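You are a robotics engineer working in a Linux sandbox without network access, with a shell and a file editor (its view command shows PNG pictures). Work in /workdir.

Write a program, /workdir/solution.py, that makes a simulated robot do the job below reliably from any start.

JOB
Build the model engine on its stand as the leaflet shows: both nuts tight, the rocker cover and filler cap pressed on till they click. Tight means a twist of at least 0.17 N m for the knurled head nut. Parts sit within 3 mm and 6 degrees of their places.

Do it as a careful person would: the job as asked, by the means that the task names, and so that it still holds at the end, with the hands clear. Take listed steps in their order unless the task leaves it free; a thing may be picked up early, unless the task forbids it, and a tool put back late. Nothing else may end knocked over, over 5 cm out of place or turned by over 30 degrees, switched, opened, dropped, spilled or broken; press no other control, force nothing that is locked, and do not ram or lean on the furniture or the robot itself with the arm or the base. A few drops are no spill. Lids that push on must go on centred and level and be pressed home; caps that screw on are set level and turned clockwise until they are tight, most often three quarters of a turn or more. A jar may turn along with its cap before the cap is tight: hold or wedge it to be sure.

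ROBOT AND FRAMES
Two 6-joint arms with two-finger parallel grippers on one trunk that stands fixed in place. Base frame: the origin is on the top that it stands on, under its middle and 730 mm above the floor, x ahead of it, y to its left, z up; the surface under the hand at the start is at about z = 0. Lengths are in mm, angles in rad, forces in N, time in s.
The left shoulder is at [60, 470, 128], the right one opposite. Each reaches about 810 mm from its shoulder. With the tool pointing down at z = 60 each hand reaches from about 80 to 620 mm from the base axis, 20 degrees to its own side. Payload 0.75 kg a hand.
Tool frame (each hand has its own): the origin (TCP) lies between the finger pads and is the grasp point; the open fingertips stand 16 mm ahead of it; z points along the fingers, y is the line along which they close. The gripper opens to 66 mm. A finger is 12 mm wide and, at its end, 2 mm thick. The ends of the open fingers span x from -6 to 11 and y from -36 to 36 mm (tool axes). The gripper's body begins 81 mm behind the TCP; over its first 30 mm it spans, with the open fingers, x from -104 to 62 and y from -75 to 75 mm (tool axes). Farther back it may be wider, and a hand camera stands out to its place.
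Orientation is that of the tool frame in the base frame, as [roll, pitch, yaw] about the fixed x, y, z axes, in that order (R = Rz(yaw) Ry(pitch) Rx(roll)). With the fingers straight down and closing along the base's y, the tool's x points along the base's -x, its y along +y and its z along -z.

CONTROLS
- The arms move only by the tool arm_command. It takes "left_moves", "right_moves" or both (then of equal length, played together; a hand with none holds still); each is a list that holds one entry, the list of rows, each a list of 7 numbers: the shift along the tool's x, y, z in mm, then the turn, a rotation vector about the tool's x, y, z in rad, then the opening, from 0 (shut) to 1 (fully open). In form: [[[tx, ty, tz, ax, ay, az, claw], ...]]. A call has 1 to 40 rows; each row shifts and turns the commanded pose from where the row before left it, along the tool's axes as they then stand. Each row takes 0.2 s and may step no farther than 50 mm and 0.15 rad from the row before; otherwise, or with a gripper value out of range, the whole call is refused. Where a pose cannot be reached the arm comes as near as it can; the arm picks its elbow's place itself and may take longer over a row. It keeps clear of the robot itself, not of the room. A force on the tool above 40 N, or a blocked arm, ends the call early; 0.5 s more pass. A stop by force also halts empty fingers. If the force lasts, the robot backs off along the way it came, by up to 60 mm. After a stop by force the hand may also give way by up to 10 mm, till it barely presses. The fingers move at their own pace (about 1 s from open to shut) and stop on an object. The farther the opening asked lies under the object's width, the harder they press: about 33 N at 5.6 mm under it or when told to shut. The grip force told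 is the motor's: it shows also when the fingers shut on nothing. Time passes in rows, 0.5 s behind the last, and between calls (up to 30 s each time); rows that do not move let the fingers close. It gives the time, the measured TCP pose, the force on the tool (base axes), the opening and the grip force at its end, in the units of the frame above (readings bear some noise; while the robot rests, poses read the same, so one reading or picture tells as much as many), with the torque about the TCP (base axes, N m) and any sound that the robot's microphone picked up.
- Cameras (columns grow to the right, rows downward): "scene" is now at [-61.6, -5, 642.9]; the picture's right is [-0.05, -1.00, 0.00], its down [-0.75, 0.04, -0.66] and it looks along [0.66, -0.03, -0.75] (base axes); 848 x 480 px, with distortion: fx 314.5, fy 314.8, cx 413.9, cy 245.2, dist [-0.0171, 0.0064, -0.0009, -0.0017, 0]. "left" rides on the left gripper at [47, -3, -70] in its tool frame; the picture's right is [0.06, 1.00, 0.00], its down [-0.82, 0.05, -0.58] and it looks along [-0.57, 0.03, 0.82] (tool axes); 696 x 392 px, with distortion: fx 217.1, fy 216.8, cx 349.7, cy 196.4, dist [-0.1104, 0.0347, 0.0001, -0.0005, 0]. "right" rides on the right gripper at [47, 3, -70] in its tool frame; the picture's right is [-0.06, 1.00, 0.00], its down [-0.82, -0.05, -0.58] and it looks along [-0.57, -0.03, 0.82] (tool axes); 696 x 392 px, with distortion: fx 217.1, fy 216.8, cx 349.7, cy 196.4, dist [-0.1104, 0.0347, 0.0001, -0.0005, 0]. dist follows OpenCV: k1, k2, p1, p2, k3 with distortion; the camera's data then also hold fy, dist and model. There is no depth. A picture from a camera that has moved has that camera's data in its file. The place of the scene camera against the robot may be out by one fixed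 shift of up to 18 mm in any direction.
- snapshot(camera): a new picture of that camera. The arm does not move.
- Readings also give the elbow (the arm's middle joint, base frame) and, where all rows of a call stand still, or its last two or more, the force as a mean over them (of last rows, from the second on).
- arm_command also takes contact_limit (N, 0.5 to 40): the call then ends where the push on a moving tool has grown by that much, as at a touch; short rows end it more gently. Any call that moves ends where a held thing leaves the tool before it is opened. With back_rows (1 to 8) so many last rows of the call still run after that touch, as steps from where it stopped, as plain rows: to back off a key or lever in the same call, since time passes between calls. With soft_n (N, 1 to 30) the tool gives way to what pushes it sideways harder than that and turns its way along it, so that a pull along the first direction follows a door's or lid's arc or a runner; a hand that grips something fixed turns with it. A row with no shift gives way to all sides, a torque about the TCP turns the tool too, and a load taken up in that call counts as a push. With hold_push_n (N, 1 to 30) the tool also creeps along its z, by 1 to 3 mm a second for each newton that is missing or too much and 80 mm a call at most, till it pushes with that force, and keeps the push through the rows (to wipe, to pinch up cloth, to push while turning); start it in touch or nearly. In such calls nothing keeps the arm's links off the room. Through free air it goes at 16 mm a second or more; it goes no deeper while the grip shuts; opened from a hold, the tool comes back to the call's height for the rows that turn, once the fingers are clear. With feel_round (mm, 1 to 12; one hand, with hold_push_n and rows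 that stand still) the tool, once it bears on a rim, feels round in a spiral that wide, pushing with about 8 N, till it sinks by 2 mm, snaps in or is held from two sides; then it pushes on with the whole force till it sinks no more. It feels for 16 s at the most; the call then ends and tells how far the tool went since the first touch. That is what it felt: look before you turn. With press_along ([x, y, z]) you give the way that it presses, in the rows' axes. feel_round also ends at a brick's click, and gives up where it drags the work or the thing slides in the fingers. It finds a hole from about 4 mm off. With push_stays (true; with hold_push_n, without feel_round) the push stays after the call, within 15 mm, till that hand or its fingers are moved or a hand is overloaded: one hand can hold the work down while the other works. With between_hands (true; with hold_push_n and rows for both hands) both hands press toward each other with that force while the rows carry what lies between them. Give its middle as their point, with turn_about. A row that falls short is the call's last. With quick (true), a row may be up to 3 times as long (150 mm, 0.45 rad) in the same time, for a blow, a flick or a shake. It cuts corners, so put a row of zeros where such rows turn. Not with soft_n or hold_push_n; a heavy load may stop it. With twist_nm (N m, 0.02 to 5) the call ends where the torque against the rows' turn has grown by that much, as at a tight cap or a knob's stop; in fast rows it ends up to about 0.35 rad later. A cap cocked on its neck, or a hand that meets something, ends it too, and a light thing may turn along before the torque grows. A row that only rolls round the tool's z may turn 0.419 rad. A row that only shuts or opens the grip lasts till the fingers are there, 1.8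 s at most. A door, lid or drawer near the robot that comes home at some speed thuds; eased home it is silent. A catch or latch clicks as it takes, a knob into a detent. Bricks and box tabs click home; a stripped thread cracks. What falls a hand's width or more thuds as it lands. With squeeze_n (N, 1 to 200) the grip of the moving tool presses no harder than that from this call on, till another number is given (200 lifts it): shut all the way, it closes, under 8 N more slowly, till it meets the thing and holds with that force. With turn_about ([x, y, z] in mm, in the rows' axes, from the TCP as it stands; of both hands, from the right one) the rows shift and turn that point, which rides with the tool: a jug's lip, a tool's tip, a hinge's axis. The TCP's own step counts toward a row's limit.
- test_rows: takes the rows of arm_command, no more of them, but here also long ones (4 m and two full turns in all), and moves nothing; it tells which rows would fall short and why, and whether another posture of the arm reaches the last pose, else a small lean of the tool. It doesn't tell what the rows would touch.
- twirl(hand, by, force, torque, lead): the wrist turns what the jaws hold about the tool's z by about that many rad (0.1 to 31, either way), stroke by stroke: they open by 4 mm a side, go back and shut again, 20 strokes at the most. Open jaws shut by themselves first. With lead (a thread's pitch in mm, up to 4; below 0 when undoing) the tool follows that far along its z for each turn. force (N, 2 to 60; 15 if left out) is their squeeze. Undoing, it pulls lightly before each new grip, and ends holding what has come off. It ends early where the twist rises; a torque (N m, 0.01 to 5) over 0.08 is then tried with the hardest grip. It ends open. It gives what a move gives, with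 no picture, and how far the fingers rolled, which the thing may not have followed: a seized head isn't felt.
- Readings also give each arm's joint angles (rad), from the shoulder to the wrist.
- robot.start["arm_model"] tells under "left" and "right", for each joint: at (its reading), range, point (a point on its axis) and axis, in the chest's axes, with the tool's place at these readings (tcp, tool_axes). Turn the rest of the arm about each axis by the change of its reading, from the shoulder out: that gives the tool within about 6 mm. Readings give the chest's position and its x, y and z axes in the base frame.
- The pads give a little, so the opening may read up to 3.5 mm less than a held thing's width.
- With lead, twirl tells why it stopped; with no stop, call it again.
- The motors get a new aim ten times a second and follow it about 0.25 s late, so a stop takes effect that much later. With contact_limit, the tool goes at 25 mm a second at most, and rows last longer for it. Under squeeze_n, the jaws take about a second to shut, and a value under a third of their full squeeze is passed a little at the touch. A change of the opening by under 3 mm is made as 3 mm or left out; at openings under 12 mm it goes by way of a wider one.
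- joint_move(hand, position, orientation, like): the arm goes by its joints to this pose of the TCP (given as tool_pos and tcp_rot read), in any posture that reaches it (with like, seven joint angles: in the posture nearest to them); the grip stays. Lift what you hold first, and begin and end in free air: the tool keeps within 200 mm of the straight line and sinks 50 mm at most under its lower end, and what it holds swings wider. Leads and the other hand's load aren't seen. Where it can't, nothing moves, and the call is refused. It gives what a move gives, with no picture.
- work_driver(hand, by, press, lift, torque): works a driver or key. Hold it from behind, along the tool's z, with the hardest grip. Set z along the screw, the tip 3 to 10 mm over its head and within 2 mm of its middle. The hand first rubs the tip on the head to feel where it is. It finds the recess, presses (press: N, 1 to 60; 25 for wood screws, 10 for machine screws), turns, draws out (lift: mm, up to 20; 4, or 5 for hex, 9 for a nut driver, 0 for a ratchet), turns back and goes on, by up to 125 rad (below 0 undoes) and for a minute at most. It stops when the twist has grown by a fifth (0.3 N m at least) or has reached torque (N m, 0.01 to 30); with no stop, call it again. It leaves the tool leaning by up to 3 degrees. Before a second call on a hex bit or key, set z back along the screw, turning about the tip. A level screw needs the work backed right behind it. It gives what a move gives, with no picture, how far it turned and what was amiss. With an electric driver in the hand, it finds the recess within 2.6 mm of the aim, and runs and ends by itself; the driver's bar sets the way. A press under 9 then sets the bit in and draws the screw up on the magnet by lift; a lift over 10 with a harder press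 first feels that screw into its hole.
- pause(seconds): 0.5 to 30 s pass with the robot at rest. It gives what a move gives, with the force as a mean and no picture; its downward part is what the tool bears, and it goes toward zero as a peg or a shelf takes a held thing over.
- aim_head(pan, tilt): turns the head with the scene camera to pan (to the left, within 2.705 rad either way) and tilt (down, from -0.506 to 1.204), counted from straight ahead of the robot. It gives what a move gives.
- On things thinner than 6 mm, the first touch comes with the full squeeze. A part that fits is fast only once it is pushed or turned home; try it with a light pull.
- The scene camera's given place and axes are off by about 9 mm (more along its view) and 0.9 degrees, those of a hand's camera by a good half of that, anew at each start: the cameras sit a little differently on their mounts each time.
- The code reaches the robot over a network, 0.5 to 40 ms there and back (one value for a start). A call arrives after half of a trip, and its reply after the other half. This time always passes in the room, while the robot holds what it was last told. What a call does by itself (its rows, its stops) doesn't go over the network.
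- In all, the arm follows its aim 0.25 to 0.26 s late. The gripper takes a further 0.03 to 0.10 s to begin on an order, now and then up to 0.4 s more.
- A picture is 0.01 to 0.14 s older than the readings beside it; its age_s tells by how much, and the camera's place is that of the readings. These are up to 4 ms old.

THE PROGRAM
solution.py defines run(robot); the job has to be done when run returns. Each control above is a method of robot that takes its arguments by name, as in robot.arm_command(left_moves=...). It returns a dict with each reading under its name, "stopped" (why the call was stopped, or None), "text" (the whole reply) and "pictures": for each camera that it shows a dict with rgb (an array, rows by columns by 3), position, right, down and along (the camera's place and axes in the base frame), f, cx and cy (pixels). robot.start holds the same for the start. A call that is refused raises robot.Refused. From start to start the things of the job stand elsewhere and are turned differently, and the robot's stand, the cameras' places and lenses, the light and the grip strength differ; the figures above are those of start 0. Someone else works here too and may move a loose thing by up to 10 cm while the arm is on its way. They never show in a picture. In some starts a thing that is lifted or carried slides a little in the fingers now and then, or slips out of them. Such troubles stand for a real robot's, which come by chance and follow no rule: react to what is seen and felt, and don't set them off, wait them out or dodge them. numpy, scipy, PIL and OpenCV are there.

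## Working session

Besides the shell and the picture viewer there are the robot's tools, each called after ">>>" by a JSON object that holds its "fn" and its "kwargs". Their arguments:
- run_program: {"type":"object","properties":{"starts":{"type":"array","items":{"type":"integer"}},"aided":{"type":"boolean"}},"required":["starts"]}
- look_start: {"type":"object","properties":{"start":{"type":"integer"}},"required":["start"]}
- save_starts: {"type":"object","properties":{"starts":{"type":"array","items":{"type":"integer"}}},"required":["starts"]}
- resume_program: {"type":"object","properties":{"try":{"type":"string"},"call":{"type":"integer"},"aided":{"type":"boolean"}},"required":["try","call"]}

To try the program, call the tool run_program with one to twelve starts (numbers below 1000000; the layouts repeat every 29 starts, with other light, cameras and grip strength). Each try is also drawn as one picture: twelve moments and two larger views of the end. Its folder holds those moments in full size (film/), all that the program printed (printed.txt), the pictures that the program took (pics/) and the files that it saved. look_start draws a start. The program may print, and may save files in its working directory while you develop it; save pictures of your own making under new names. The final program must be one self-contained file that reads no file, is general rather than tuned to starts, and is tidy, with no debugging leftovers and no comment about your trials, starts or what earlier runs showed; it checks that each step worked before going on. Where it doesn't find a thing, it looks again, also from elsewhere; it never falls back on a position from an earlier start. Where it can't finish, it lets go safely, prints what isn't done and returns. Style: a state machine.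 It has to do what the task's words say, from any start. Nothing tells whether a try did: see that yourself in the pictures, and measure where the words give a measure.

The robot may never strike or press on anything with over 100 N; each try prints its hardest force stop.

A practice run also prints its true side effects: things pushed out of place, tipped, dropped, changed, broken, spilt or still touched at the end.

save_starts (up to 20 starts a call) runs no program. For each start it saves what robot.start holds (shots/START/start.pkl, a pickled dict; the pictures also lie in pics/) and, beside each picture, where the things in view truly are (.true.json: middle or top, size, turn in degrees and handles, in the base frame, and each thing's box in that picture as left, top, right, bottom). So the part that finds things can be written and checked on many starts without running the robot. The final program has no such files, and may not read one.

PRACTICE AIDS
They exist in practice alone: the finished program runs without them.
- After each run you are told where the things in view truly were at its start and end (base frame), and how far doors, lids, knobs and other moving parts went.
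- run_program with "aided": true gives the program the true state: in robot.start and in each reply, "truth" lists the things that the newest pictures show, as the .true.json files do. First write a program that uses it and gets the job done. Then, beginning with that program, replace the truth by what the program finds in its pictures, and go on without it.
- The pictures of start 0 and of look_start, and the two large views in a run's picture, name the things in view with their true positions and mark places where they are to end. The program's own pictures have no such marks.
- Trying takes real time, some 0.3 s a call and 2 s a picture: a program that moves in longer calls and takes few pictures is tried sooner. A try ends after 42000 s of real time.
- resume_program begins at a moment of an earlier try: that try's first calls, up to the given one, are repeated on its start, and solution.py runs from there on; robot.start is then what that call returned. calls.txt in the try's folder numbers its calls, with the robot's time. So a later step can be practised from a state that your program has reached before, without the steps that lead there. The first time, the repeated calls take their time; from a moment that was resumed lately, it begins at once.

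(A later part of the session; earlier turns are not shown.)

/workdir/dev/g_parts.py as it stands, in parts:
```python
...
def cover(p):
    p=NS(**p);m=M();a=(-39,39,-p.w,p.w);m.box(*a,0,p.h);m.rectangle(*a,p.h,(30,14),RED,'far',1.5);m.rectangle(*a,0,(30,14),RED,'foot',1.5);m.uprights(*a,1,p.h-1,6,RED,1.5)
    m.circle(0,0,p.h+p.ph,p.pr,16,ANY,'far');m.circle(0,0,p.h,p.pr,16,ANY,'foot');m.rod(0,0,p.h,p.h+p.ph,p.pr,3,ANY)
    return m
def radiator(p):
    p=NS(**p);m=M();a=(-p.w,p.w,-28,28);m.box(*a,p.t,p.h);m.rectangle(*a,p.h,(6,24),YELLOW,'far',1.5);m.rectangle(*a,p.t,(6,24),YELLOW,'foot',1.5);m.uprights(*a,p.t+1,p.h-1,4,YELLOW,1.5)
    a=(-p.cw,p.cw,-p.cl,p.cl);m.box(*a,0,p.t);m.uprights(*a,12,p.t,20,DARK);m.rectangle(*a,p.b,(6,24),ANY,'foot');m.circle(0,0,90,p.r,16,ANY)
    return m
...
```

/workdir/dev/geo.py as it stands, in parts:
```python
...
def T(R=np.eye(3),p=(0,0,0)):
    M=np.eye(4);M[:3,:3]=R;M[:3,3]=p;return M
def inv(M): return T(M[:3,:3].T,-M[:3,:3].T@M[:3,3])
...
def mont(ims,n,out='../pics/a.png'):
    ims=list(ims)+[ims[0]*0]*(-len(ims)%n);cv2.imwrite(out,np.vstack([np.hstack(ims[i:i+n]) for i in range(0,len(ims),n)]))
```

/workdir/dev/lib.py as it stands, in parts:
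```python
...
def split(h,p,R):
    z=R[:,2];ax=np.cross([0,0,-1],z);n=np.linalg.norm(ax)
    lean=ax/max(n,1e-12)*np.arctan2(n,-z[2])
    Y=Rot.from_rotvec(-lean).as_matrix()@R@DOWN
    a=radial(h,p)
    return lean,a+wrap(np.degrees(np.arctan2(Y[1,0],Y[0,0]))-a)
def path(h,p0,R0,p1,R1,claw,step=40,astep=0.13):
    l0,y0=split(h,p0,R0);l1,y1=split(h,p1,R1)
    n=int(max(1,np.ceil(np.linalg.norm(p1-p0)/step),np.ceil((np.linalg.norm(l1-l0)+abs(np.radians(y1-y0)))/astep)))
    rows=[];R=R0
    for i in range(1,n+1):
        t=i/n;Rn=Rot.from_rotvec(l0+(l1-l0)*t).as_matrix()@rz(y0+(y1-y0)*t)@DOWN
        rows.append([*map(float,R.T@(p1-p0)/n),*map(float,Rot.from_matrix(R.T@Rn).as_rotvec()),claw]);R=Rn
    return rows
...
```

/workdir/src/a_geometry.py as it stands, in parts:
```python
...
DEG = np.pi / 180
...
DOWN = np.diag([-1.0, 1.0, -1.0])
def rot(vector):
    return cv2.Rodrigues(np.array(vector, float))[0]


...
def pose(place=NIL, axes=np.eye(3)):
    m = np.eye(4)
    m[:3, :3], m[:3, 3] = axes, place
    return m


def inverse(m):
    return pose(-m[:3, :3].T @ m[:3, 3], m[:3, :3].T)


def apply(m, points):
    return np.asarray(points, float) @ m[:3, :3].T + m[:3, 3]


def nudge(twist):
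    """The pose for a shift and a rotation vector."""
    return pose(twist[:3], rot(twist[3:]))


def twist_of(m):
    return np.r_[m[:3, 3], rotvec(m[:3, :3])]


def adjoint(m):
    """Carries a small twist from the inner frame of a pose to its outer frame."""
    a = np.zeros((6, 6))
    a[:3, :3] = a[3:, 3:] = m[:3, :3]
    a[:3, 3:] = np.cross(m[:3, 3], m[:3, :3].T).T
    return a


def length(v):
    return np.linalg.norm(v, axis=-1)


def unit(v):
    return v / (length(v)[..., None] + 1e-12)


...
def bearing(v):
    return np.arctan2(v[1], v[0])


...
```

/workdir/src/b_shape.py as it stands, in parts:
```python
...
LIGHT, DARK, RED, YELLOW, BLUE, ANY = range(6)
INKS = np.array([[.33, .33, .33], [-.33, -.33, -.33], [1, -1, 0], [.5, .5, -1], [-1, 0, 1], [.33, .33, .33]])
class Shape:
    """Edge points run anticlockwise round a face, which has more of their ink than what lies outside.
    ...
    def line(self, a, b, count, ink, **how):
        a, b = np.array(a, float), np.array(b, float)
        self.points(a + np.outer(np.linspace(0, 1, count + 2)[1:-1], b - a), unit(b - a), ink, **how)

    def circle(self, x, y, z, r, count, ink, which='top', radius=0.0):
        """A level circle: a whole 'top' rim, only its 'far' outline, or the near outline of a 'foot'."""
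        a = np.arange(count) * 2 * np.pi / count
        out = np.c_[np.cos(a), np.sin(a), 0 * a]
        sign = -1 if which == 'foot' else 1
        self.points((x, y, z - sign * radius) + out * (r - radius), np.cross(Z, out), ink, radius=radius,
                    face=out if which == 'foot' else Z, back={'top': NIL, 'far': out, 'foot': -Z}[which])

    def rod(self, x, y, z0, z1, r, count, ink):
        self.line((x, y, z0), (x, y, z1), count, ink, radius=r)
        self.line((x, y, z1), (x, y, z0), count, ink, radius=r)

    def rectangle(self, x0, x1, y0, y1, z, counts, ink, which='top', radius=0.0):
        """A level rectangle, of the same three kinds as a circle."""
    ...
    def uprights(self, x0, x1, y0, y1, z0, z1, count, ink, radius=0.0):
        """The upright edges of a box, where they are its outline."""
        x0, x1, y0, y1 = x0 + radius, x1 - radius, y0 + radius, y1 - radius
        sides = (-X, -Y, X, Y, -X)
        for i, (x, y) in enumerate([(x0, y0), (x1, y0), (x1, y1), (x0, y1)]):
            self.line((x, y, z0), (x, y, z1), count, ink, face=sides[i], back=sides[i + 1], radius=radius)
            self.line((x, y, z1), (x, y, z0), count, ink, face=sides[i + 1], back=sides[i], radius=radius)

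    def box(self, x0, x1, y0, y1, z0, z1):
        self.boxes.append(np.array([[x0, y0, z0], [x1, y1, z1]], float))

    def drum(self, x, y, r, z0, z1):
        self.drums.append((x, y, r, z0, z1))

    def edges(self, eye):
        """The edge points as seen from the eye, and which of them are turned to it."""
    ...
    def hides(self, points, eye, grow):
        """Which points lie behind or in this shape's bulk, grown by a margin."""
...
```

```bash
cd /workdir/src; cat > c_kit.py <<'E'
from b_shape import *
# ----------------------------------------------------------------------------
# The kit. Each part's origin is the middle of its underside; the stand's lies
# under the middle of the engine, with x away from the radiator.
# ----------------------------------------------------------------------------

BOARD_TOP = 9.0
BOARD_HALF = np.array([160.0, 380.0])
STUDS = (-56.0, 56.0)
BORES = (-37.5, -12.5, 12.5, 37.5)
PLATE = (-65, 65, -26, 26)
BASE_TOP, DECK_TOP, BLOCK_TOP, GASKET_TOP, HEAD_TOP, COVER_TOP, STUD_TOP = 12.0, 40.0, 82.0, 83.5, 103.5, 120.5, 121.0


def board_shape():
    s = Shape()
    s.rectangle(-160, 160, -380, 380, BOARD_TOP, (50, 110), BLUE)
    return s


def stand_shape():
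    s = Shape()
    base = (-111.8, 95.8, -57.7, 57.7)
    s.box(*base, 0, BASE_TOP)
    s.rectangle(*base, BASE_TOP, (40, 22), RED, 'far', 1.5)
    s.rectangle(*base, 0, (40, 22), DARK, 'foot', 1.5)
    s.box(-109, -85, -33, 33, BASE_TOP, 22.2)
    s.rectangle(-109, -85, -33, 33, 22.2, (8, 22), LIGHT)
    s.rectangle(-104.4, -89.6, -28.3, 28.3, 22.2, (6, 20), DARK)
    s.drum(-52, -42, 13.6, BASE_TOP, 22.5)
    s.circle(-52, -42, 22.5, 13.6, 28, LIGHT)
    s.circle(-52, -42, 22.5, 10.0, 24, DARK)
    s.box(-66, 66, -26, 26, 36, DECK_TOP)
    s.box(-58, 58, -21, 21, BASE_TOP, DECK_TOP)
    for side in (-1, 1):
        s.line((-60, 25.8 * side, DECK_TOP), (60, 25.8 * side, DECK_TOP), 16, ANY)
        for x in (-22, 40):
            s.rectangle(x - 5.7, x + 5.7, *sorted((31.6 * side, 18 * side)), 21.6, (4, 5), LIGHT)
    for x in STUDS:
        s.drum(x, 0, 2.8, DECK_TOP, STUD_TOP)
        s.rod(x, 0, DECK_TOP, 116, 2.75, 20, ANY)
    s.box(66, 78, -27, 27, 14, 68)
    s.box(78, 92, -21, 21, 20, 62)
    s.box(-72, -66, -16, 16, 20, 78)
    s.box(-82, -77, -23, 23, 38, 82)
    return s


def block_shape():
    s = Shape()
    s.box(*PLATE, 0, 42)
    s.rectangle(*PLATE, 42, (36, 16), RED)
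    s.rectangle(*PLATE, 0.2, (30, 14), RED, 'foot')
    s.uprights(*PLATE, 0, 42, 12, RED)
    for x in BORES:
        s.circle(x, 0, 42, 10.3, 24, DARK)
    for x in STUDS:
        s.circle(x, 0, 42, 3.5, 12, DARK)
    return s


def gasket_shape():
    s = Shape()
    s.box(*PLATE, -0.5, 1.5)
    s.rectangle(*PLATE, 1.5, (36, 16), RED, 'far')
    s.rectangle(*PLATE, 0.5, (36, 16), RED, 'foot')
    for x in BORES:
        s.circle(x, 0, 1.5, 10.25, 24, ANY)
    for x in STUDS:
        s.circle(x, 0, 1.5, 3.45, 12, ANY)
    return s


def head_shape():
    s = Shape()
    s.box(*PLATE, 0, 20)
    s.rectangle(*PLATE, 20, (36, 16), LIGHT)
    s.uprights(*PLATE, 0, 20, 5, ANY)
    s.rectangle(*PLATE, 0, (20, 10), ANY, 'foot')
    for x in STUDS:
        s.circle(x, 0, 20, 3.55, 14, DARK)
    rail = (-33.4, 33.4, -11.4, 11.4)
    s.box(*rail, 19, 27)
    s.rectangle(*rail, 27, (24, 10), DARK, 'far')
    s.rectangle(*rail, 20, (24, 10), DARK, 'foot')
    s.drum(0, 44, 9.4, 8, 28)
    s.drum(0, 44, 5.3, 27, 38)
    s.rod(0, 44, 13, 28, 9.4, 8, YELLOW)
    s.rod(0, 44, 29, 38, 5.3, 4, YELLOW)
    s.circle(0, 44, 28, 9.4, 18, YELLOW, 'far')
    s.circle(0, 44, 38, 5.3, 16, ANY)
    s.box(-24, 24, 26, 40, 8, 15)
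    s.drum(28, -38.5, 7.7, 3, 15.5)
    s.drum(28, -38.5, 4, 14, 27)
    s.rod(28, -38.5, 3, 15.5, 7.7, 5, RED)
    s.circle(28, -38.5, 15.5, 7.7, 18, RED, 'far')
    s.circle(28, -38.5, 27, 4, 14, ANY)
    s.box(-31, 31, -43, -26, 4, 12)
    return s


def cover_shape():
    s = Shape()
    body = (-39, 39, -17, 17)
    s.box(*body, 0, 17)
    s.rectangle(*body, 17, (30, 14), RED, 'far', 1.5)
    s.rectangle(*body, 0, (30, 14), RED, 'foot', 1.5)
    s.uprights(*body, 1, 16, 5, RED, 1.5)
    s.drum(0, 0, 4.3, 16, 23)
    s.circle(0, 0, 22.6, 4.3, 16, ANY, 'far')
    s.circle(0, 0, 17, 4.3, 16, ANY, 'foot')
    s.rod(0, 0, 17, 22.6, 4.3, 3, ANY)
    return s


def radiator_shape():
    s = Shape()
    tank, core = (-6.8, 6.8, -28, 28), (-6.5, 6.5, -26.8, 26.8)
    s.box(*tank, 73.5, 86.5)
    s.rectangle(*tank, 86.5, (6, 22), YELLOW, 'far', 1.5)
    s.rectangle(*tank, 73.5, (6, 22), YELLOW, 'foot', 1.5)
    s.uprights(*tank, 74.5, 85.5, 4, YELLOW, 1.5)
    s.box(*core, 0, 75)
    s.uprights(*core, 9, 73.5, 20, DARK)
    s.rectangle(*core, 6.6, (5, 16), ANY, 'foot')
    s.circle(0, 0, 90, 4.1, 14, ANY)
    return s


def piston_shape():
    s = Shape()
    s.drum(0, 0, 10, 0, 24)
    s.circle(0, 0, 24, 5.5, 24, RED)
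    s.circle(0, 0, 24, 9.9, 28, ANY, 'far', 1.0)
    s.rod(0, 0, 1, 23, 9.9, 10, ANY)
    s.circle(0, 0, 0, 9.9, 24, ANY, 'foot', 1.0)
    return s


def filter_shape():
    s = Shape()
    s.drum(0, 0, 10, 0, 34)
    s.circle(0, 0, 34, 9.8, 28, BLUE, 'far', 3.0)
    s.rod(0, 0, 1, 16, 9.8, 8, BLUE)
    s.rod(0, 0, 22, 32, 9.8, 5, BLUE)
    s.circle(0, 0, 22, 9.9, 24, DARK, 'foot')
    s.circle(0, 0, 16, 9.9, 24, LIGHT, 'foot')
    s.circle(0, 0, 0, 9.8, 24, BLUE, 'foot', 1.0)
    return s


def nut_shape():
    s = Shape()
    s.drum(0, 0, 11.4, 0, 14)
    s.circle(0, 0, 14, 11.2, 32, YELLOW, 'far', 0.5)
    s.circle(0, 0, 14, 3.2, 16, DARK)
    s.rod(0, 0, 1, 13, 11.3, 5, YELLOW)
    s.circle(0, 0, 0, 11.2, 28, YELLOW, 'foot', 0.5)
    return s


def cap_shape():
    s = Shape()
    s.drum(0, 0, 8.5, 0, 14)
    s.circle(0, 0, 14, 8.3, 28, YELLOW, 'far', 1.5)
    s.rod(0, 0, 1, 13, 8.3, 6, YELLOW)
    s.circle(0, 0, 0, 8.3, 28, YELLOW, 'foot', 0.5)
    return s


def stack_shape():
    s = Shape()
    s.drum(0, 0, 7.5, 0, 22)
    s.drum(0, 0, 9, 20, 49)
    s.drum(0, 0, 5.5, 47, 60)
    s.circle(0, 0, 60, 4.2, 18, DARK)
    s.circle(0, 0, 60, 5.5, 18, ANY, 'far')
    s.rod(0, 0, 51, 60, 5.5, 4, ANY)
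    s.rod(0, 0, 21, 47, 9, 12, ANY)
    s.circle(0, 0, 47, 9, 24, ANY)
    s.rod(0, 0, 0, 19, 7.5, 8, ANY)
    s.circle(0, 0, 0, 7.5, 18, ANY, 'foot')
    return s


def cleaner_shape():
    s = Shape()
    s.drum(0, 0, 19, 0, 14)
    s.drum(0, 0, 21, 12, 16)
    s.circle(0, 0, 15, 21, 48, ANY, 'far')
    s.circle(0, 0, 13, 21, 48, LIGHT, 'foot')
    s.circle(0, 0, 0, 19, 36, DARK, 'foot')
    s.rod(0, 0, 0, 12, 19, 4, DARK)
    return s


FINGER_TIP = np.array([[8.5, 0.3, 17.1], [-1.5, 0.0, 16.2]])
FINGER_ROOT = np.array([[18.6, 25.5, -36.5], [-25.4, 6.7, -49.2]])
FINGER_WINDOW = np.array([[5.3, 4.9, -20.9], [9.5, 6.9, -43.0], [21.8, 7.2, -55.8], [2.8, 6.9, -55.9]])


def fingers_shape(width):
    """The outlines of both fingers in the tool frame, as their own camera sees them."""
    s = Shape()
    for a, b, count in ((FINGER_ROOT[0], FINGER_TIP[0], 24), (*FINGER_TIP, 6), (FINGER_TIP[1], FINGER_ROOT[1], 24),
                        (*FINGER_WINDOW[:2], 8), (*FINGER_WINDOW[2:], 8)):
        a, b = a + Y * width / 2, b + Y * width / 2
        s.line(a, b, count, DARK)
        s.line(b * (1, -1, 1), a * (1, -1, 1), count, DARK)
    return s
E
cat > d_linkage.py <<'E'
from c_kit import *
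# ----------------------------------------------------------------------------
# Arm kinematics
# ----------------------------------------------------------------------------

FLANGE = rot(-90 * DEG * Y) @ DOWN


class Linkage:
    """Waist, shoulder, elbow and a roll-pitch-roll wrist; all angles are zero with the arm straight up."""

    def __init__(self, model, chest):
        points = np.array(model['point']) + chest
        self.shoulder = points[1]
        self.links = length(np.diff([points[1], points[3], points[5], model['tcp'] + chest], axis=0))

    def chain(self, q):
        """The tool's pose, and a point on each joint's axis with that axis."""
        waist = rot(q[0] * Z)
        fore = waist @ rot((q[1] + q[2] - np.pi / 2) * Y)
        rolled = fore @ rot(q[3] * X)
        hand = rolled @ rot(q[4] * Y) @ rot(q[5] * X)
        elbow = self.shoulder + self.links[0] * waist @ (np.sin(q[1]), 0, np.cos(q[1]))
        wrist = elbow + self.links[1] * fore[:, 0]
        tool = pose(wrist + self.links[2] * hand[:, 0], hand @ FLANGE)
        return (tool, np.array([self.shoulder, self.shoulder, elbow, wrist, wrist, wrist]),
                np.array([Z, waist[:, 1], waist[:, 1], fore[:, 0], rolled[:, 1], hand[:, 0]]))

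    def tool(self, q):
        return self.chain(q)[0]

    def jacobian(self, q):
        """The tool's twist in its own frame for a turn of each joint."""
        tool, points, axes = self.chain(q)
        return np.hstack([np.cross(axes, tool[:3, 3] - points) @ tool[:3, :3], axes @ tool[:3, :3]]).T

    def levers(self, q):
        """The hand's lever for gravity about each joint, in units of the forearm's length."""
        tool, points, axes = self.chain(q)
        return (np.cross(apply(tool, -110 * Z) - points, -Z) * axes).sum(1) / self.links[1]

    def angles(self, tool):
        """The joint angles for a pose; the elbow is straight where it is out of reach."""
        upper, fore, hand = self.links
        wrist = apply(tool, -hand * Z) - self.shoulder
        elbow = np.arccos(np.clip((wrist @ wrist - upper ** 2 - fore ** 2) / (2 * upper * fore), -1, 1))
        shoulder = (np.arctan2(length(wrist[:2]), wrist[2])
                    - np.arctan2(fore * np.sin(elbow), upper + fore * np.cos(elbow)))
        m = (rot(bearing(wrist) * Z) @ rot((shoulder + elbow - np.pi / 2) * Y)).T @ tool[:3, :3] @ FLANGE.T
        return np.array([bearing(wrist), shoulder, elbow, np.arctan2(m[1, 0], -m[2, 0]),
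                         np.arccos(np.clip(m[0, 0], -1, 1)), np.arctan2(m[0, 1], m[0, 2])])
E
cat > e_belief.py <<'E'
from d_linkage import *
# ----------------------------------------------------------------------------
# Belief: one Kalman filter over the arms' errors, the cameras' mounts and the parts
# ----------------------------------------------------------------------------

STATES = 180


def spread(shift, turn):
    """Standard deviations of a twist from mm and degrees, each one number or three."""
    return np.r_[np.broadcast_to(shift, 3), np.broadcast_to(turn, 3) * DEG]


class Belief:
    def __init__(self):
        self.cover = np.zeros((STATES, STATES))
        self.members = []

    def enrol(self, member, count):
        first = self.members[-1].slots.stop if self.members else 0
        self.members.append(member)
        return slice(first, first + count)

    def forget(self, slots, sigma):
        self.cover[slots] = self.cover[:, slots] = 0
        self.cover[slots, slots] = np.diag(np.square(sigma))

    def between(self, outer, inner):
        """The pose of one frame in another, and its twist for a change of each state."""
        (a, da), (b, db) = outer.locate(), inner.locate()
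        relative = inverse(a) @ b
        return relative, db - adjoint(inverse(relative)) @ da

    def doubt(self, outer, inner):
        slope = self.between(outer, inner)[1]
        return slope @ self.cover @ slope.T

    def update(self, slope, weight, pull):
        """Takes in a measurement of slope @ state, given as its weight and weight @ innovation."""
        gain = self.cover @ slope.T @ np.linalg.inv(np.eye(len(pull)) + weight @ slope @ self.cover @ slope.T)
        change = gain @ pull
        self.cover -= gain @ weight @ (slope @ self.cover)
        self.cover = (self.cover + self.cover.T) / 2
        for member in self.members:
            member.correct(change[member.slots])


class Ground:
    world = np.eye(4)

    def locate(self):
        return self.world, np.zeros((6, STATES))


GROUND = Ground()


class Frame:
    """An uncertain pose that rides on another frame."""

    def __init__(self, belief, parent=GROUND, local=np.eye(4), sigma=np.zeros(6)):
        self.belief, self.slots = belief, belief.enrol(self, 6)
        self.put(parent, local, sigma)

    def put(self, parent, local, sigma):
        self.parent, self.local = parent, local
        self.belief.forget(self.slots, sigma)

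    def correct(self, change):
        self.local = self.local @ nudge(change)

    @property
    def world(self):
        return self.parent.world @ self.local

    def locate(self):
        outer, slope = self.parent.locate()
        slope = adjoint(inverse(self.local)) @ slope
        slope[:, self.slots] += np.eye(6)
        return outer @ self.local, slope

    def hand_to(self, parent):
        self.local, slope = self.belief.between(parent, self)
        self.parent = parent
        carry = np.eye(STATES)
        carry[self.slots] = slope
        self.belief.cover = carry @ self.belief.cover @ carry.T

    def loosen(self, sigma, about=np.eye(4)):
        """Allows for a move since it was last seen, along and about the axes of a pose in its own frame."""
        root = adjoint(about) * sigma
        self.belief.cover[self.slots, self.slots] += root @ root.T

    def pin(self, outer, relative, sigma, about=np.eye(4)):
        """Takes in that it stands at a pose in another frame, to within sigma."""
        now, slope = self.belief.between(outer, self)
        weight = np.diag(1 / np.square(sigma))
        self.belief.update(adjoint(inverse(about)) @ slope, weight,
                           weight @ twist_of(inverse(now @ about) @ relative @ about))


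class TrueTool:
    """Where the fingers really are: the motors' angles plus fixed offsets, sag under gravity and play."""

    OFFSET = np.array([1.2, 1.2, 1.5, 2.5, 2.5, 2.5]) * DEG
    SAG = np.array([0, 0.3, 0.4, 1.0, 1.0, 0]) * DEG
    PLAY = np.array([0.05, 0.05, 0.07, 0.2, 0.2, 0.12]) * DEG

    def __init__(self, belief, linkage):
        self.belief, self.linkage = belief, linkage
        self.base = Frame(belief, sigma=spread(0.7, 0.1))
        self.slots = belief.enrol(self, 18)
        self.errors, self.motors = np.zeros((3, 6)), np.zeros(6)
        belief.forget(self.slots, np.r_[self.OFFSET, self.SAG, self.PLAY])

    def correct(self, change):
        self.errors += change.reshape(3, 6)

    def moved_to(self, motors):
        if np.abs(motors - self.motors).max() > 1e-6:
            self.motors, self.errors[2] = motors, 0
            self.belief.forget(slice(self.slots.stop - 6, self.slots.stop), self.PLAY)

    def error_at(self, q):
        return self.errors[0] + self.errors[1] * self.linkage.levers(q) + self.errors[2]

    @property
    def world(self):
        return self.base.world @ self.linkage.tool(self.motors + self.error_at(self.motors))

    def locate(self):
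        q = self.motors + self.error_at(self.motors)
        tool, jacobian = self.linkage.tool(q), self.linkage.jacobian(q)
        base, slope = self.base.locate()
        slope = adjoint(inverse(tool)) @ slope
        slope[:, self.slots] = np.hstack([jacobian, jacobian * self.linkage.levers(self.motors), jacobian])
        return base @ tool, slope

    def motors_for(self, world):
        """The motor angles that truly put the tool at a pose."""
        q = self.linkage.angles(inverse(self.base.world) @ world)
        return q - self.error_at(q - self.errors[0])
E
cat > f_picture.py <<'E'
from e_belief import *
# ----------------------------------------------------------------------------
# Pictures, and fitting a shape to one
# ----------------------------------------------------------------------------


def sample(image, pixels, how=cv2.INTER_LINEAR):
    return cv2.remap(image, np.asarray(pixels, np.float32), None, how, borderMode=cv2.BORDER_REPLICATE)


def contrast(change, inks):
    """How strongly a change of colour goes the way of each ink."""
    return np.where(inks == ANY, 0.8 * np.sqrt(np.einsum('...c,...c', change, change)),
                    1.7 * np.einsum('...c,...c', change, INKS[inks].astype(np.float32)))


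class Picture:
    def __init__(self, data):
        self.rgb = cv2.GaussianBlur(np.asarray(data['rgb'], np.float32), (0, 0), 0.6)
        self.focal = np.array([data['f'], data.get('fy', data['f'])])
        self.middle = np.array([data['cx'], data['cy']])
        self.dist = np.array(data.get('dist', np.zeros(5)), float)
        self.size = np.array(self.rgb.shape[1::-1])
        self.blocked = np.zeros(self.rgb.shape[:2], np.uint8)
        self.slopes = {}

    def project(self, points):
        x, y = (np.clip(points[..., i] / np.maximum(points[..., 2], 1e-3), -4, 4) for i in (0, 1))
        k1, k2, p1, p2, k3 = self.dist
        r = x * x + y * y
        radial = 1 + r * (k1 + r * (k2 + r * k3))
        return np.stack([x * radial + 2 * p1 * x * y + p2 * (r + 2 * x * x),
                         y * radial + 2 * p2 * x * y + p1 * (r + 2 * y * y)], -1) * self.focal + self.middle

    def rays(self, pixels):
        flat = (np.reshape(pixels, (-1, 1, 2)) - self.middle) / self.focal
        flat = cv2.undistortPointsIter(flat, np.eye(3), self.dist, None, None, (cv2.TERM_CRITERIA_COUNT, 30, 0))
        return np.c_[flat[:, 0], np.ones(len(flat))]

    def shows(self, points):
        """Which points of the camera's frame are in the picture and not behind the robot."""
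        pixels = self.project(points)
        inside = (points[..., 2] > 10) & (pixels > 4).all(-1) & (pixels < self.size - 5).all(-1)
        column, row = pixels[inside].round().astype(int).T
        inside[inside] = self.blocked[row, column] == 0
        return inside

    def slope(self, blur):
        if blur not in self.slopes:
            soft = cv2.GaussianBlur(np.sqrt(self.rgb), (0, 0), blur)
            self.slopes[blur] = [cv2.Sobel(soft, -1, 1 - i, i, scale=np.hypot(blur, 1) / 8) for i in (0, 1)]
        return self.slopes[blur]

    def edge_offsets(self, pixels, normals, inks, reach):
        """How far along each normal the likeliest edge lies, and how clear it is (0 to 1)."""
        steps = np.arange(-2 * np.ceil(reach + 1), 2 * np.ceil(reach + 1) + 1) / 2
        track = pixels[:, None] + normals[:, None] * steps[:, None]
        aside = normals[:, None, ::-1] * (1, -1)
        colour = sum(sample(self.rgb, track + k * aside, cv2.INTER_CUBIC) for k in (-1, 0, 1)) / 3
        fall = np.maximum(contrast(colour[:, :-2] - colour[:, 2:], inks[:, None]), 0)
        before, at, after = fall[:, :-2], fall[:, 1:-1], fall[:, 2:]
        merit = np.sqrt(at) * np.exp(-0.5 * (steps[2:-2] / reach) ** 2) * ((at > before) & (at >= after))
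        best = np.arange(len(pixels)), merit.argmax(1)
        between = (before - after)[best] / np.minimum((before - 2 * at + after)[best], -1e-6) / 4
        clear = np.clip((at[best] - 3) / (3 + 0.07 * colour.mean((1, 2))), 0, 1) * (merit[best] > 0)
        return steps[2:-2][best[1]] + np.clip(between, -0.5, 0.5), clear


class Outline:
    """A shape's visible edge points in a picture, and how they move with a twist of the shape."""

    def __init__(self, picture, shape, relative, others):
        eye = inverse(relative)[:3, 3]
        points, shown = shape.edges(eye)
        shown &= picture.shows(apply(relative, points))
        shown[shown] = ~shape.hides(points[shown] + unit(eye - points[shown]), eye, -0.7)
        for other, placed, grow in others:
            into = inverse(placed)
            shown[shown] = ~other.hides(apply(into @ relative, points[shown] + 2 * unit(eye - points[shown])),
                                        into[:3, 3], grow)
        self.picture, self.points, self.rows = picture, points[shown], shape.rows[shown]
        self.inks = self.rows[:, 13].astype(int)
        self.place(relative)

    def place(self, relative):
        seen = apply(relative, self.points)
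        self.pixels = self.picture.project(seen)
        shift = (self.picture.project(seen + 0.01 * relative[:3, :3].T[:, None]) - self.pixels).transpose(1, 2, 0) * 100
        self.motion = np.concatenate([shift, np.cross(self.points[:, None], shift)], 2)
        self.normals = unit(np.einsum('nij,nj->ni', shift, self.rows[:, 3:6]))[:, ::-1] * (-1, 1)
        self.scale = self.picture.focal[0] / length(seen)

    def scores(self, pixels, pick, blur):
        """How well the picked points lie on edges of their kind, for many sets of pixels."""
        gx, gy = (sample(g, pixels) for g in self.picture.slope(blur))
        nx, ny = self.normals[pick].astype(np.float32).T[..., None]
        askew = gx * ny - gy * nx
        along = contrast(-gx * nx - gy * ny, self.inks[pick]) - 0.7 * np.sqrt(np.einsum('...c,...c', askew, askew))
        return np.clip(along / 0.8, 0, 1).mean(1)


class Fit:
    """A shape drawn onto the edges of a picture from a first guess, and held back by a prior."""

    FEWEST = 14

    def __init__(self, picture, shape, prior, doubt, guess, others, reaches):
        self.relative, self.share, self.count, self.surprise = guess, 0.0, 0, 0.0
        stiffness = np.linalg.inv(doubt + np.diag(spread(1e-3, 1e-3) ** 2))
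        for turn, reach in enumerate(reaches):
            if turn % 2 == 0:
                self.outline = outline = Outline(picture, shape, self.relative, others)
                self.count = len(outline.points)
                if self.count < self.FEWEST:
                    return
                edge = np.unique(outline.rows[:, 14], return_inverse=True)[1]
                noise = 0.3 ** 2 + np.bincount(edge)[edge] / 3 * (0.2 ** 2 + (0.1 * outline.scale) ** 2)
            outline.place(self.relative)
            offsets, clear = picture.edge_offsets(outline.pixels, outline.normals, outline.inks, reach)
            slope = np.einsum('ni,nij->nj', outline.normals, outline.motion)
            drift, step = twist_of(inverse(prior) @ self.relative), np.zeros(6)
            for tolerance in reach * np.array([1.0, 0.6, 0.5]):
                trust = clear / (1 + ((offsets - slope @ step) / tolerance) ** 2) ** 2 / noise
                self.weight, pull = slope.T @ (slope * trust[:, None]), slope.T @ (trust * offsets)
                step = np.linalg.solve(self.weight + stiffness, pull - stiffness @ drift)
            self.relative = self.relative @ nudge(step)
        self.pull = (self.weight + stiffness) @ twist_of(inverse(prior) @ self.relative)
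        self.hits = clear * np.exp(-0.5 * ((offsets - slope @ step) / (0.55 + 0.1 * outline.scale)) ** 2)
        self.share = self.hits.mean()
        self.surprise = np.sqrt((drift + step) @ stiffness @ (drift + step))


def best_fit(picture, shape, prior, doubt, others):
    """Tries a grid of poses over all that the prior allows, and refines the best few."""
    outline = Outline(picture, shape, prior, others)
    count = len(outline.points)
    if count < Fit.FEWEST:
        return Fit(picture, shape, prior, doubt, prior, others, (1.5,))
    sizes, axes = np.linalg.eigh(doubt)
    root = axes * np.sqrt(np.maximum(sizes, 0))
    _, sway, modes = np.linalg.svd(outline.motion.reshape(-1, 6) @ root / np.sqrt(count), full_matrices=False)
    if sway[0] < 1.0:
        return Fit(picture, shape, prior, doubt, prior, others, (3, 2, 1.5))
    step = 1.5
    while np.prod(2 * np.round(2.7 * sway / step) + 1) > 6000:
        step *= 1.15
    levels = [np.arange(-n, n + 1) * step for n in np.round(2.7 * sway / step)]
    grid = np.stack(np.meshgrid(*levels), -1).reshape(-1, 6)
    grid = grid[length(grid / (sway + 1e-9)) < 3.4]
    twists = grid / (sway + 1e-9) @ modes @ root.T
    pick = np.unique(np.linspace(0, count - 1, 110).astype(int))
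    moved = outline.points[pick] @ Rotation.from_rotvec(twists[:, 3:]).as_matrix().transpose(0, 2, 1)
    scores = outline.scores(picture.project(apply(prior, moved + twists[:, None, :3])), pick, max(1, round(step / 2.5)))
    scores -= 0.003 * length(grid / (sway + 1e-9)) ** 2
    fits, top = [], scores.max()
    while not fits or (len(fits) < 3 and scores.max() > max(0.75 * top, 0)):
        best = scores.argmax()
        fits.append(Fit(picture, shape, prior, doubt, prior @ nudge(twists[best]), others,
                        (step + 2, step + 1, 3, 2, 1.5)))
        scores[length(grid - grid[best]) < 2.1 * step] = -1
    return max(fits, key=lambda fit: fit.share * min(1, fit.count / (0.7 * count)) - 0.003 * fit.surprise ** 2)
E
cat > ../dev/t_est.py <<'E'
import sys,pickle,time;sys.path.insert(0,'/workdir/src')
from f_picture import *
import f_picture as fp
from geo import mont
np.set_printoptions(suppress=True,linewidth=200,precision=2)
def rd(r,h): return pose(r[h+'_tool_pos'],Rotation.from_euler('xyz',r[h+'_tcp_rot']).as_matrix())
def camT(d): return pose(d['position'],Rotation.from_matrix(np.array([d['right'],d['down'],d['along']]).T).as_matrix())
def kind(n): return 'nut' if 'nut' in n else 'radiator' if 'radiator' in n else n.split()[-1]
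def show(pic,o,s=6,size=(80,80),hits=None):
    c=np.round((o.pixels.min(0)+o.pixels.max(0))/2)-np.array(size)//2
    im=cv2.warpAffine(np.clip(pic.rgb[...,::-1]*1.4,0,255).astype(np.uint8),np.array([[s,0,-c[0]*s],[0,s,-c[1]*s]],float),(size[0]*s,size[1]*s),flags=cv2.INTER_CUBIC)
    for i,p in enumerate((o.pixels-c)*s): cv2.circle(im,(int(p[0]*16),int(p[1]*16)),20,(0,255,0) if hits is None or hits[i]>.5 else (255,0,255),-1,cv2.LINE_AA,4)
    return cv2.rotate(im,cv2.ROTATE_180)
ims=[];out=[]
for run,n in (('006_start2',2),('006_start5',5),('006_start21',21)):
    L=pickle.load(open(f'../runs/{run}/log.pkl','rb'));st=pickle.load(open(f'../shots/{n}/start.pkl','rb'));h=L[1]['cam']
    B=Belief();lk=Linkage(st['arm_model'][h],np.array(st['chest position']));tool=TrueTool(B,lk);tool.moved_to(lk.angles(rd(st,h)))
    cam=Frame(B,tool,inverse(rd(st,h))@camT(st['pictures'][h]),spread((3,3,7),.35))
    def look(pic,fr,shape,others=(),need=.3):
        rel,sl=B.between(cam,fr);f=best_fit(pic,shape,rel,sl@B.cover@sl.T,others)
        if f.share>need: B.update(sl,f.weight,f.pull)
        return f
    f=look(Picture(st['pictures'][h]),tool,fingers_shape(66));print('fingers',f.share,f.surprise,np.sqrt(np.diag(B.doubt(cam,tool))))
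    parts=[]
    for t in L[0]['truth']:
        k=kind(t['name']);c=np.array(t['centre']);T=pose([c[0],c[1],t['foot_top_z'][0]],rot(t['yaw']*DEG*Z))
        if k=='board' or t['tilt']>5: continue
        if k=='stand': T=pose([c[0],c[1],8],T[:3,:3])@pose(8*X)
        if k=='head': T=T@pose(-3.5*Y)
        if k=='block' and n==21: T[:2,3]=479,110
        parts.append((k,Frame(B,GROUND,T,spread((1,1,.5),(1,1,1) if k=='stand' else (.1,.1,1))),getattr(fp,k+'_shape')()))
    parts.append(('board',Frame(B,GROUND,pose([362,-47,0]),spread((.5,.5,.1),(.01,.01,.1))),board_shape()))
    for i,e in enumerate(L[1:29 if n==5 else 99]):
        t0=time.time();tool.moved_to(lk.angles(rd(e['r'],h)));pic=Picture(e['pic']);pic.blocked=__import__('geo').FING;s=''
        for k,fr,sh in sorted(parts,key=lambda p:(p[0]!='board',p[0]!=e['tag'])):
            if k not in('board','stand','head','block','gasket','cover',e['tag']) and not (k in('nut','cap') and length((inverse(cam.world)@fr.world)[:3,3])<190): continue
            f=look(pic,fr,sh,[(s2,inverse(cam.world)@f2.world,1) for k2,f2,s2 in parts if f2 is not fr])
            if f.count>=14:
                s+=f' {k}:{f.count},{f.share:.2f},{f.surprise:.1f}'
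                if k in('piston','filter','stack','cleaner','nut','cap') and length(f.relative[:3,3])<190: out.append((k,length(f.relative[:3,3]),show(pic,f.outline,4,(80,80) if k not in('stack','cleaner') else (80,80),f.hits),e['pic'],f.relative))
        if i<3 or i%4==0: print(i,e['tag'],s,f'{time.time()-t0:.2f}s')
    print(tool.errors/DEG)
pickle.dump(out,open('round.pkl','wb'))
for k in('piston','filter','stack','cleaner','nut','cap'):
    a=sorted([o for o in out if o[0]==k],key=lambda o:o[1])[:6];ims+=[o[2] for o in a]+[a[0][2]*0]*(6-len(a))
mont(ims,6)
E
cd ../dev; OMP_NUM_THREADS=1 python3 t_est.py
```

```text
fingers 0.8571532712876717 0.8724674748384477 [0.08 0.05 0.06 0.   0.   0.  ]
0 stand  board:54,0.15,1.0 stand:259,0.77,2.5 head:145,0.74,2.0 cover:120,0.87,4.2 0.26s
1 stand  board:73,0.12,2.4 stand:304,0.70,1.1 head:174,0.64,1.9 0.09s
2 stand  board:116,0.20,1.0 stand:329,0.75,0.5 head:200,0.69,2.7 cover:101,0.75,1.9 0.11s
4 stand  board:107,0.09,0.5 stand:242,0.78,1.1 head:51,0.86,2.4 cover:16,0.84,3.0 0.10s
8 stand  board:45,0.01,0.8 stand:282,0.66,2.0 gasket:176,0.77,1.4 cover:120,0.82,2.1 0.10s
12 stand  board:67,0.21,1.4 stand:284,0.78,1.0 head:93,0.50,0.4 cover:44,0.75,0.6 0.15s
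16 stand  board:166,0.43,0.3 stand:218,0.69,1.2 gasket:186,0.59,1.8 head:200,0.57,0.3 0.21s
20 stand  board:109,0.15,1.3 stand:323,0.76,1.3 gasket:164,0.68,0.7 head:92,0.76,3.2 0.17s
[[-1.25 -0.58 -0.7   3.17  1.83 -2.24]
 [ 0.    0.2   0.09  0.43 -0.07  0.  ]
 [ 0.01  0.04 -0.03 -0.05  0.1   0.12]]
fingers 0.8638420534885317 1.4418367217372974 [0.07 0.05 0.06 0.   0.   0.  ]
0 head  board:46,0.20,0.7 head:193,0.85,1.3 0.29s
1 head  board:47,0.30,0.9 head:251,0.82,1.2 block:39,0.90,2.2 0.21s
2 head  board:55,0.44,0.8 head:204,0.76,1.6 stand:29,0.83,2.7 nut:17,0.56,2.5 0.21s
4 head  board:80,0.32,0.5 head:248,0.69,3.5 stand:89,0.44,1.7 block:100,0.74,1.7 cover:33,0.91,0.7 0.17s
8 cover  board:23,0.28,0.4 cover:116,0.77,1.8 stand:40,0.40,3.8 block:127,0.84,3.5 head:196,0.49,2.4 0.16s
12 cover  board:32,0.29,0.9 cover:119,0.84,3.2 stand:158,0.43,3.7 block:258,0.47,3.0 head:23,0.24,1.0 0.14s
16 stack  board:50,0.13,0.6 stack:91,0.59,0.6 head:136,0.77,0.6 cover:96,0.79,2.0 0.10s
20 stack  board:29,0.00,0.3 stack:98,0.42,0.5 head:60,0.82,3.7 0.12s
24 cleaner  board:77,0.00,0.0 cleaner:53,0.58,1.4 stand:132,0.69,1.4 head:25,0.45,3.0 cover:117,0.77,2.4 cap:39,0.85,0.5 0.23s
[[-0.66 -0.16 -0.12  1.98  0.27  0.33]
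 [ 0.    0.11  0.02  0.82  0.38  0.  ]
 [-0.02  0.03  0.11 -0.08 -0.21  0.03]]
fingers 0.8374315859557312 2.0028262663641505 [0.06 0.06 0.04 0.   0.   0.  ]
0 block  board:79,0.06,1.2 block:163,0.86,4.1 stand:252,0.14,3.6 gasket:145,0.38,4.2 0.45s
1 block  board:67,0.26,2.2 block:209,0.49,4.3 stand:25,0.04,2.8 gasket:121,0.37,1.8 head:138,0.56,3.8 0.25s
2 block  board:20,0.11,2.6 block:217,0.47,3.6 stand:23,0.00,0.0 gasket:19,0.86,0.8 0.23s
4 block  block:223,0.06,2.3 gasket:37,0.07,1.8 0.19s
8 gasket  board:86,0.20,0.3 gasket:165,0.73,4.8 stand:97,0.15,3.2 block:117,0.17,1.6 head:228,0.31,1.9 0.25s
12 gasket  board:39,0.03,0.2 gasket:214,0.30,3.9 stand:140,0.14,4.4 block:173,0.39,2.7 0.24s
16 radiator  board:38,0.02,1.8 radiator:103,0.13,1.3 block:254,0.50,5.0 gasket:114,0.29,0.8 0.13s
20 radiator  board:84,0.12,1.4 radiator:121,0.15,3.8 stand:33,0.44,1.1 block:213,0.21,0.6 gasket:156,0.25,1.1 head:134,0.32,5.8 0.15s
24 filter  board:41,0.01,0.0 filter:58,0.08,2.9 stand:106,0.44,4.0 block:204,0.12,1.7 gasket:137,0.18,1.0 0.14s
28 piston  board:42,0.00,0.0 piston:70,0.05,1.0 piston:18,0.00,0.0 piston:32,0.06,0.8 stand:19,0.15,4.4 gasket:89,0.64,3.4 0.22s
32 piston  board:23,0.02,0.4 piston:68,0.07,1.4 piston:70,0.09,2.6 piston:60,0.07,1.1 piston:20,0.04,0.2 stand:64,0.19,2.8 block:172,0.35,2.9 gasket:189,0.32,4.0 head:99,0.19,1.6 0.27s
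[[-0.99  3.1  -2.63 -0.86  0.73  0.36]
 [ 0.   -0.7  -0.16  2.31  1.88  0.  ]
 [ 0.05  0.07  0.08  0.47 -0.75 -0.14]]
```

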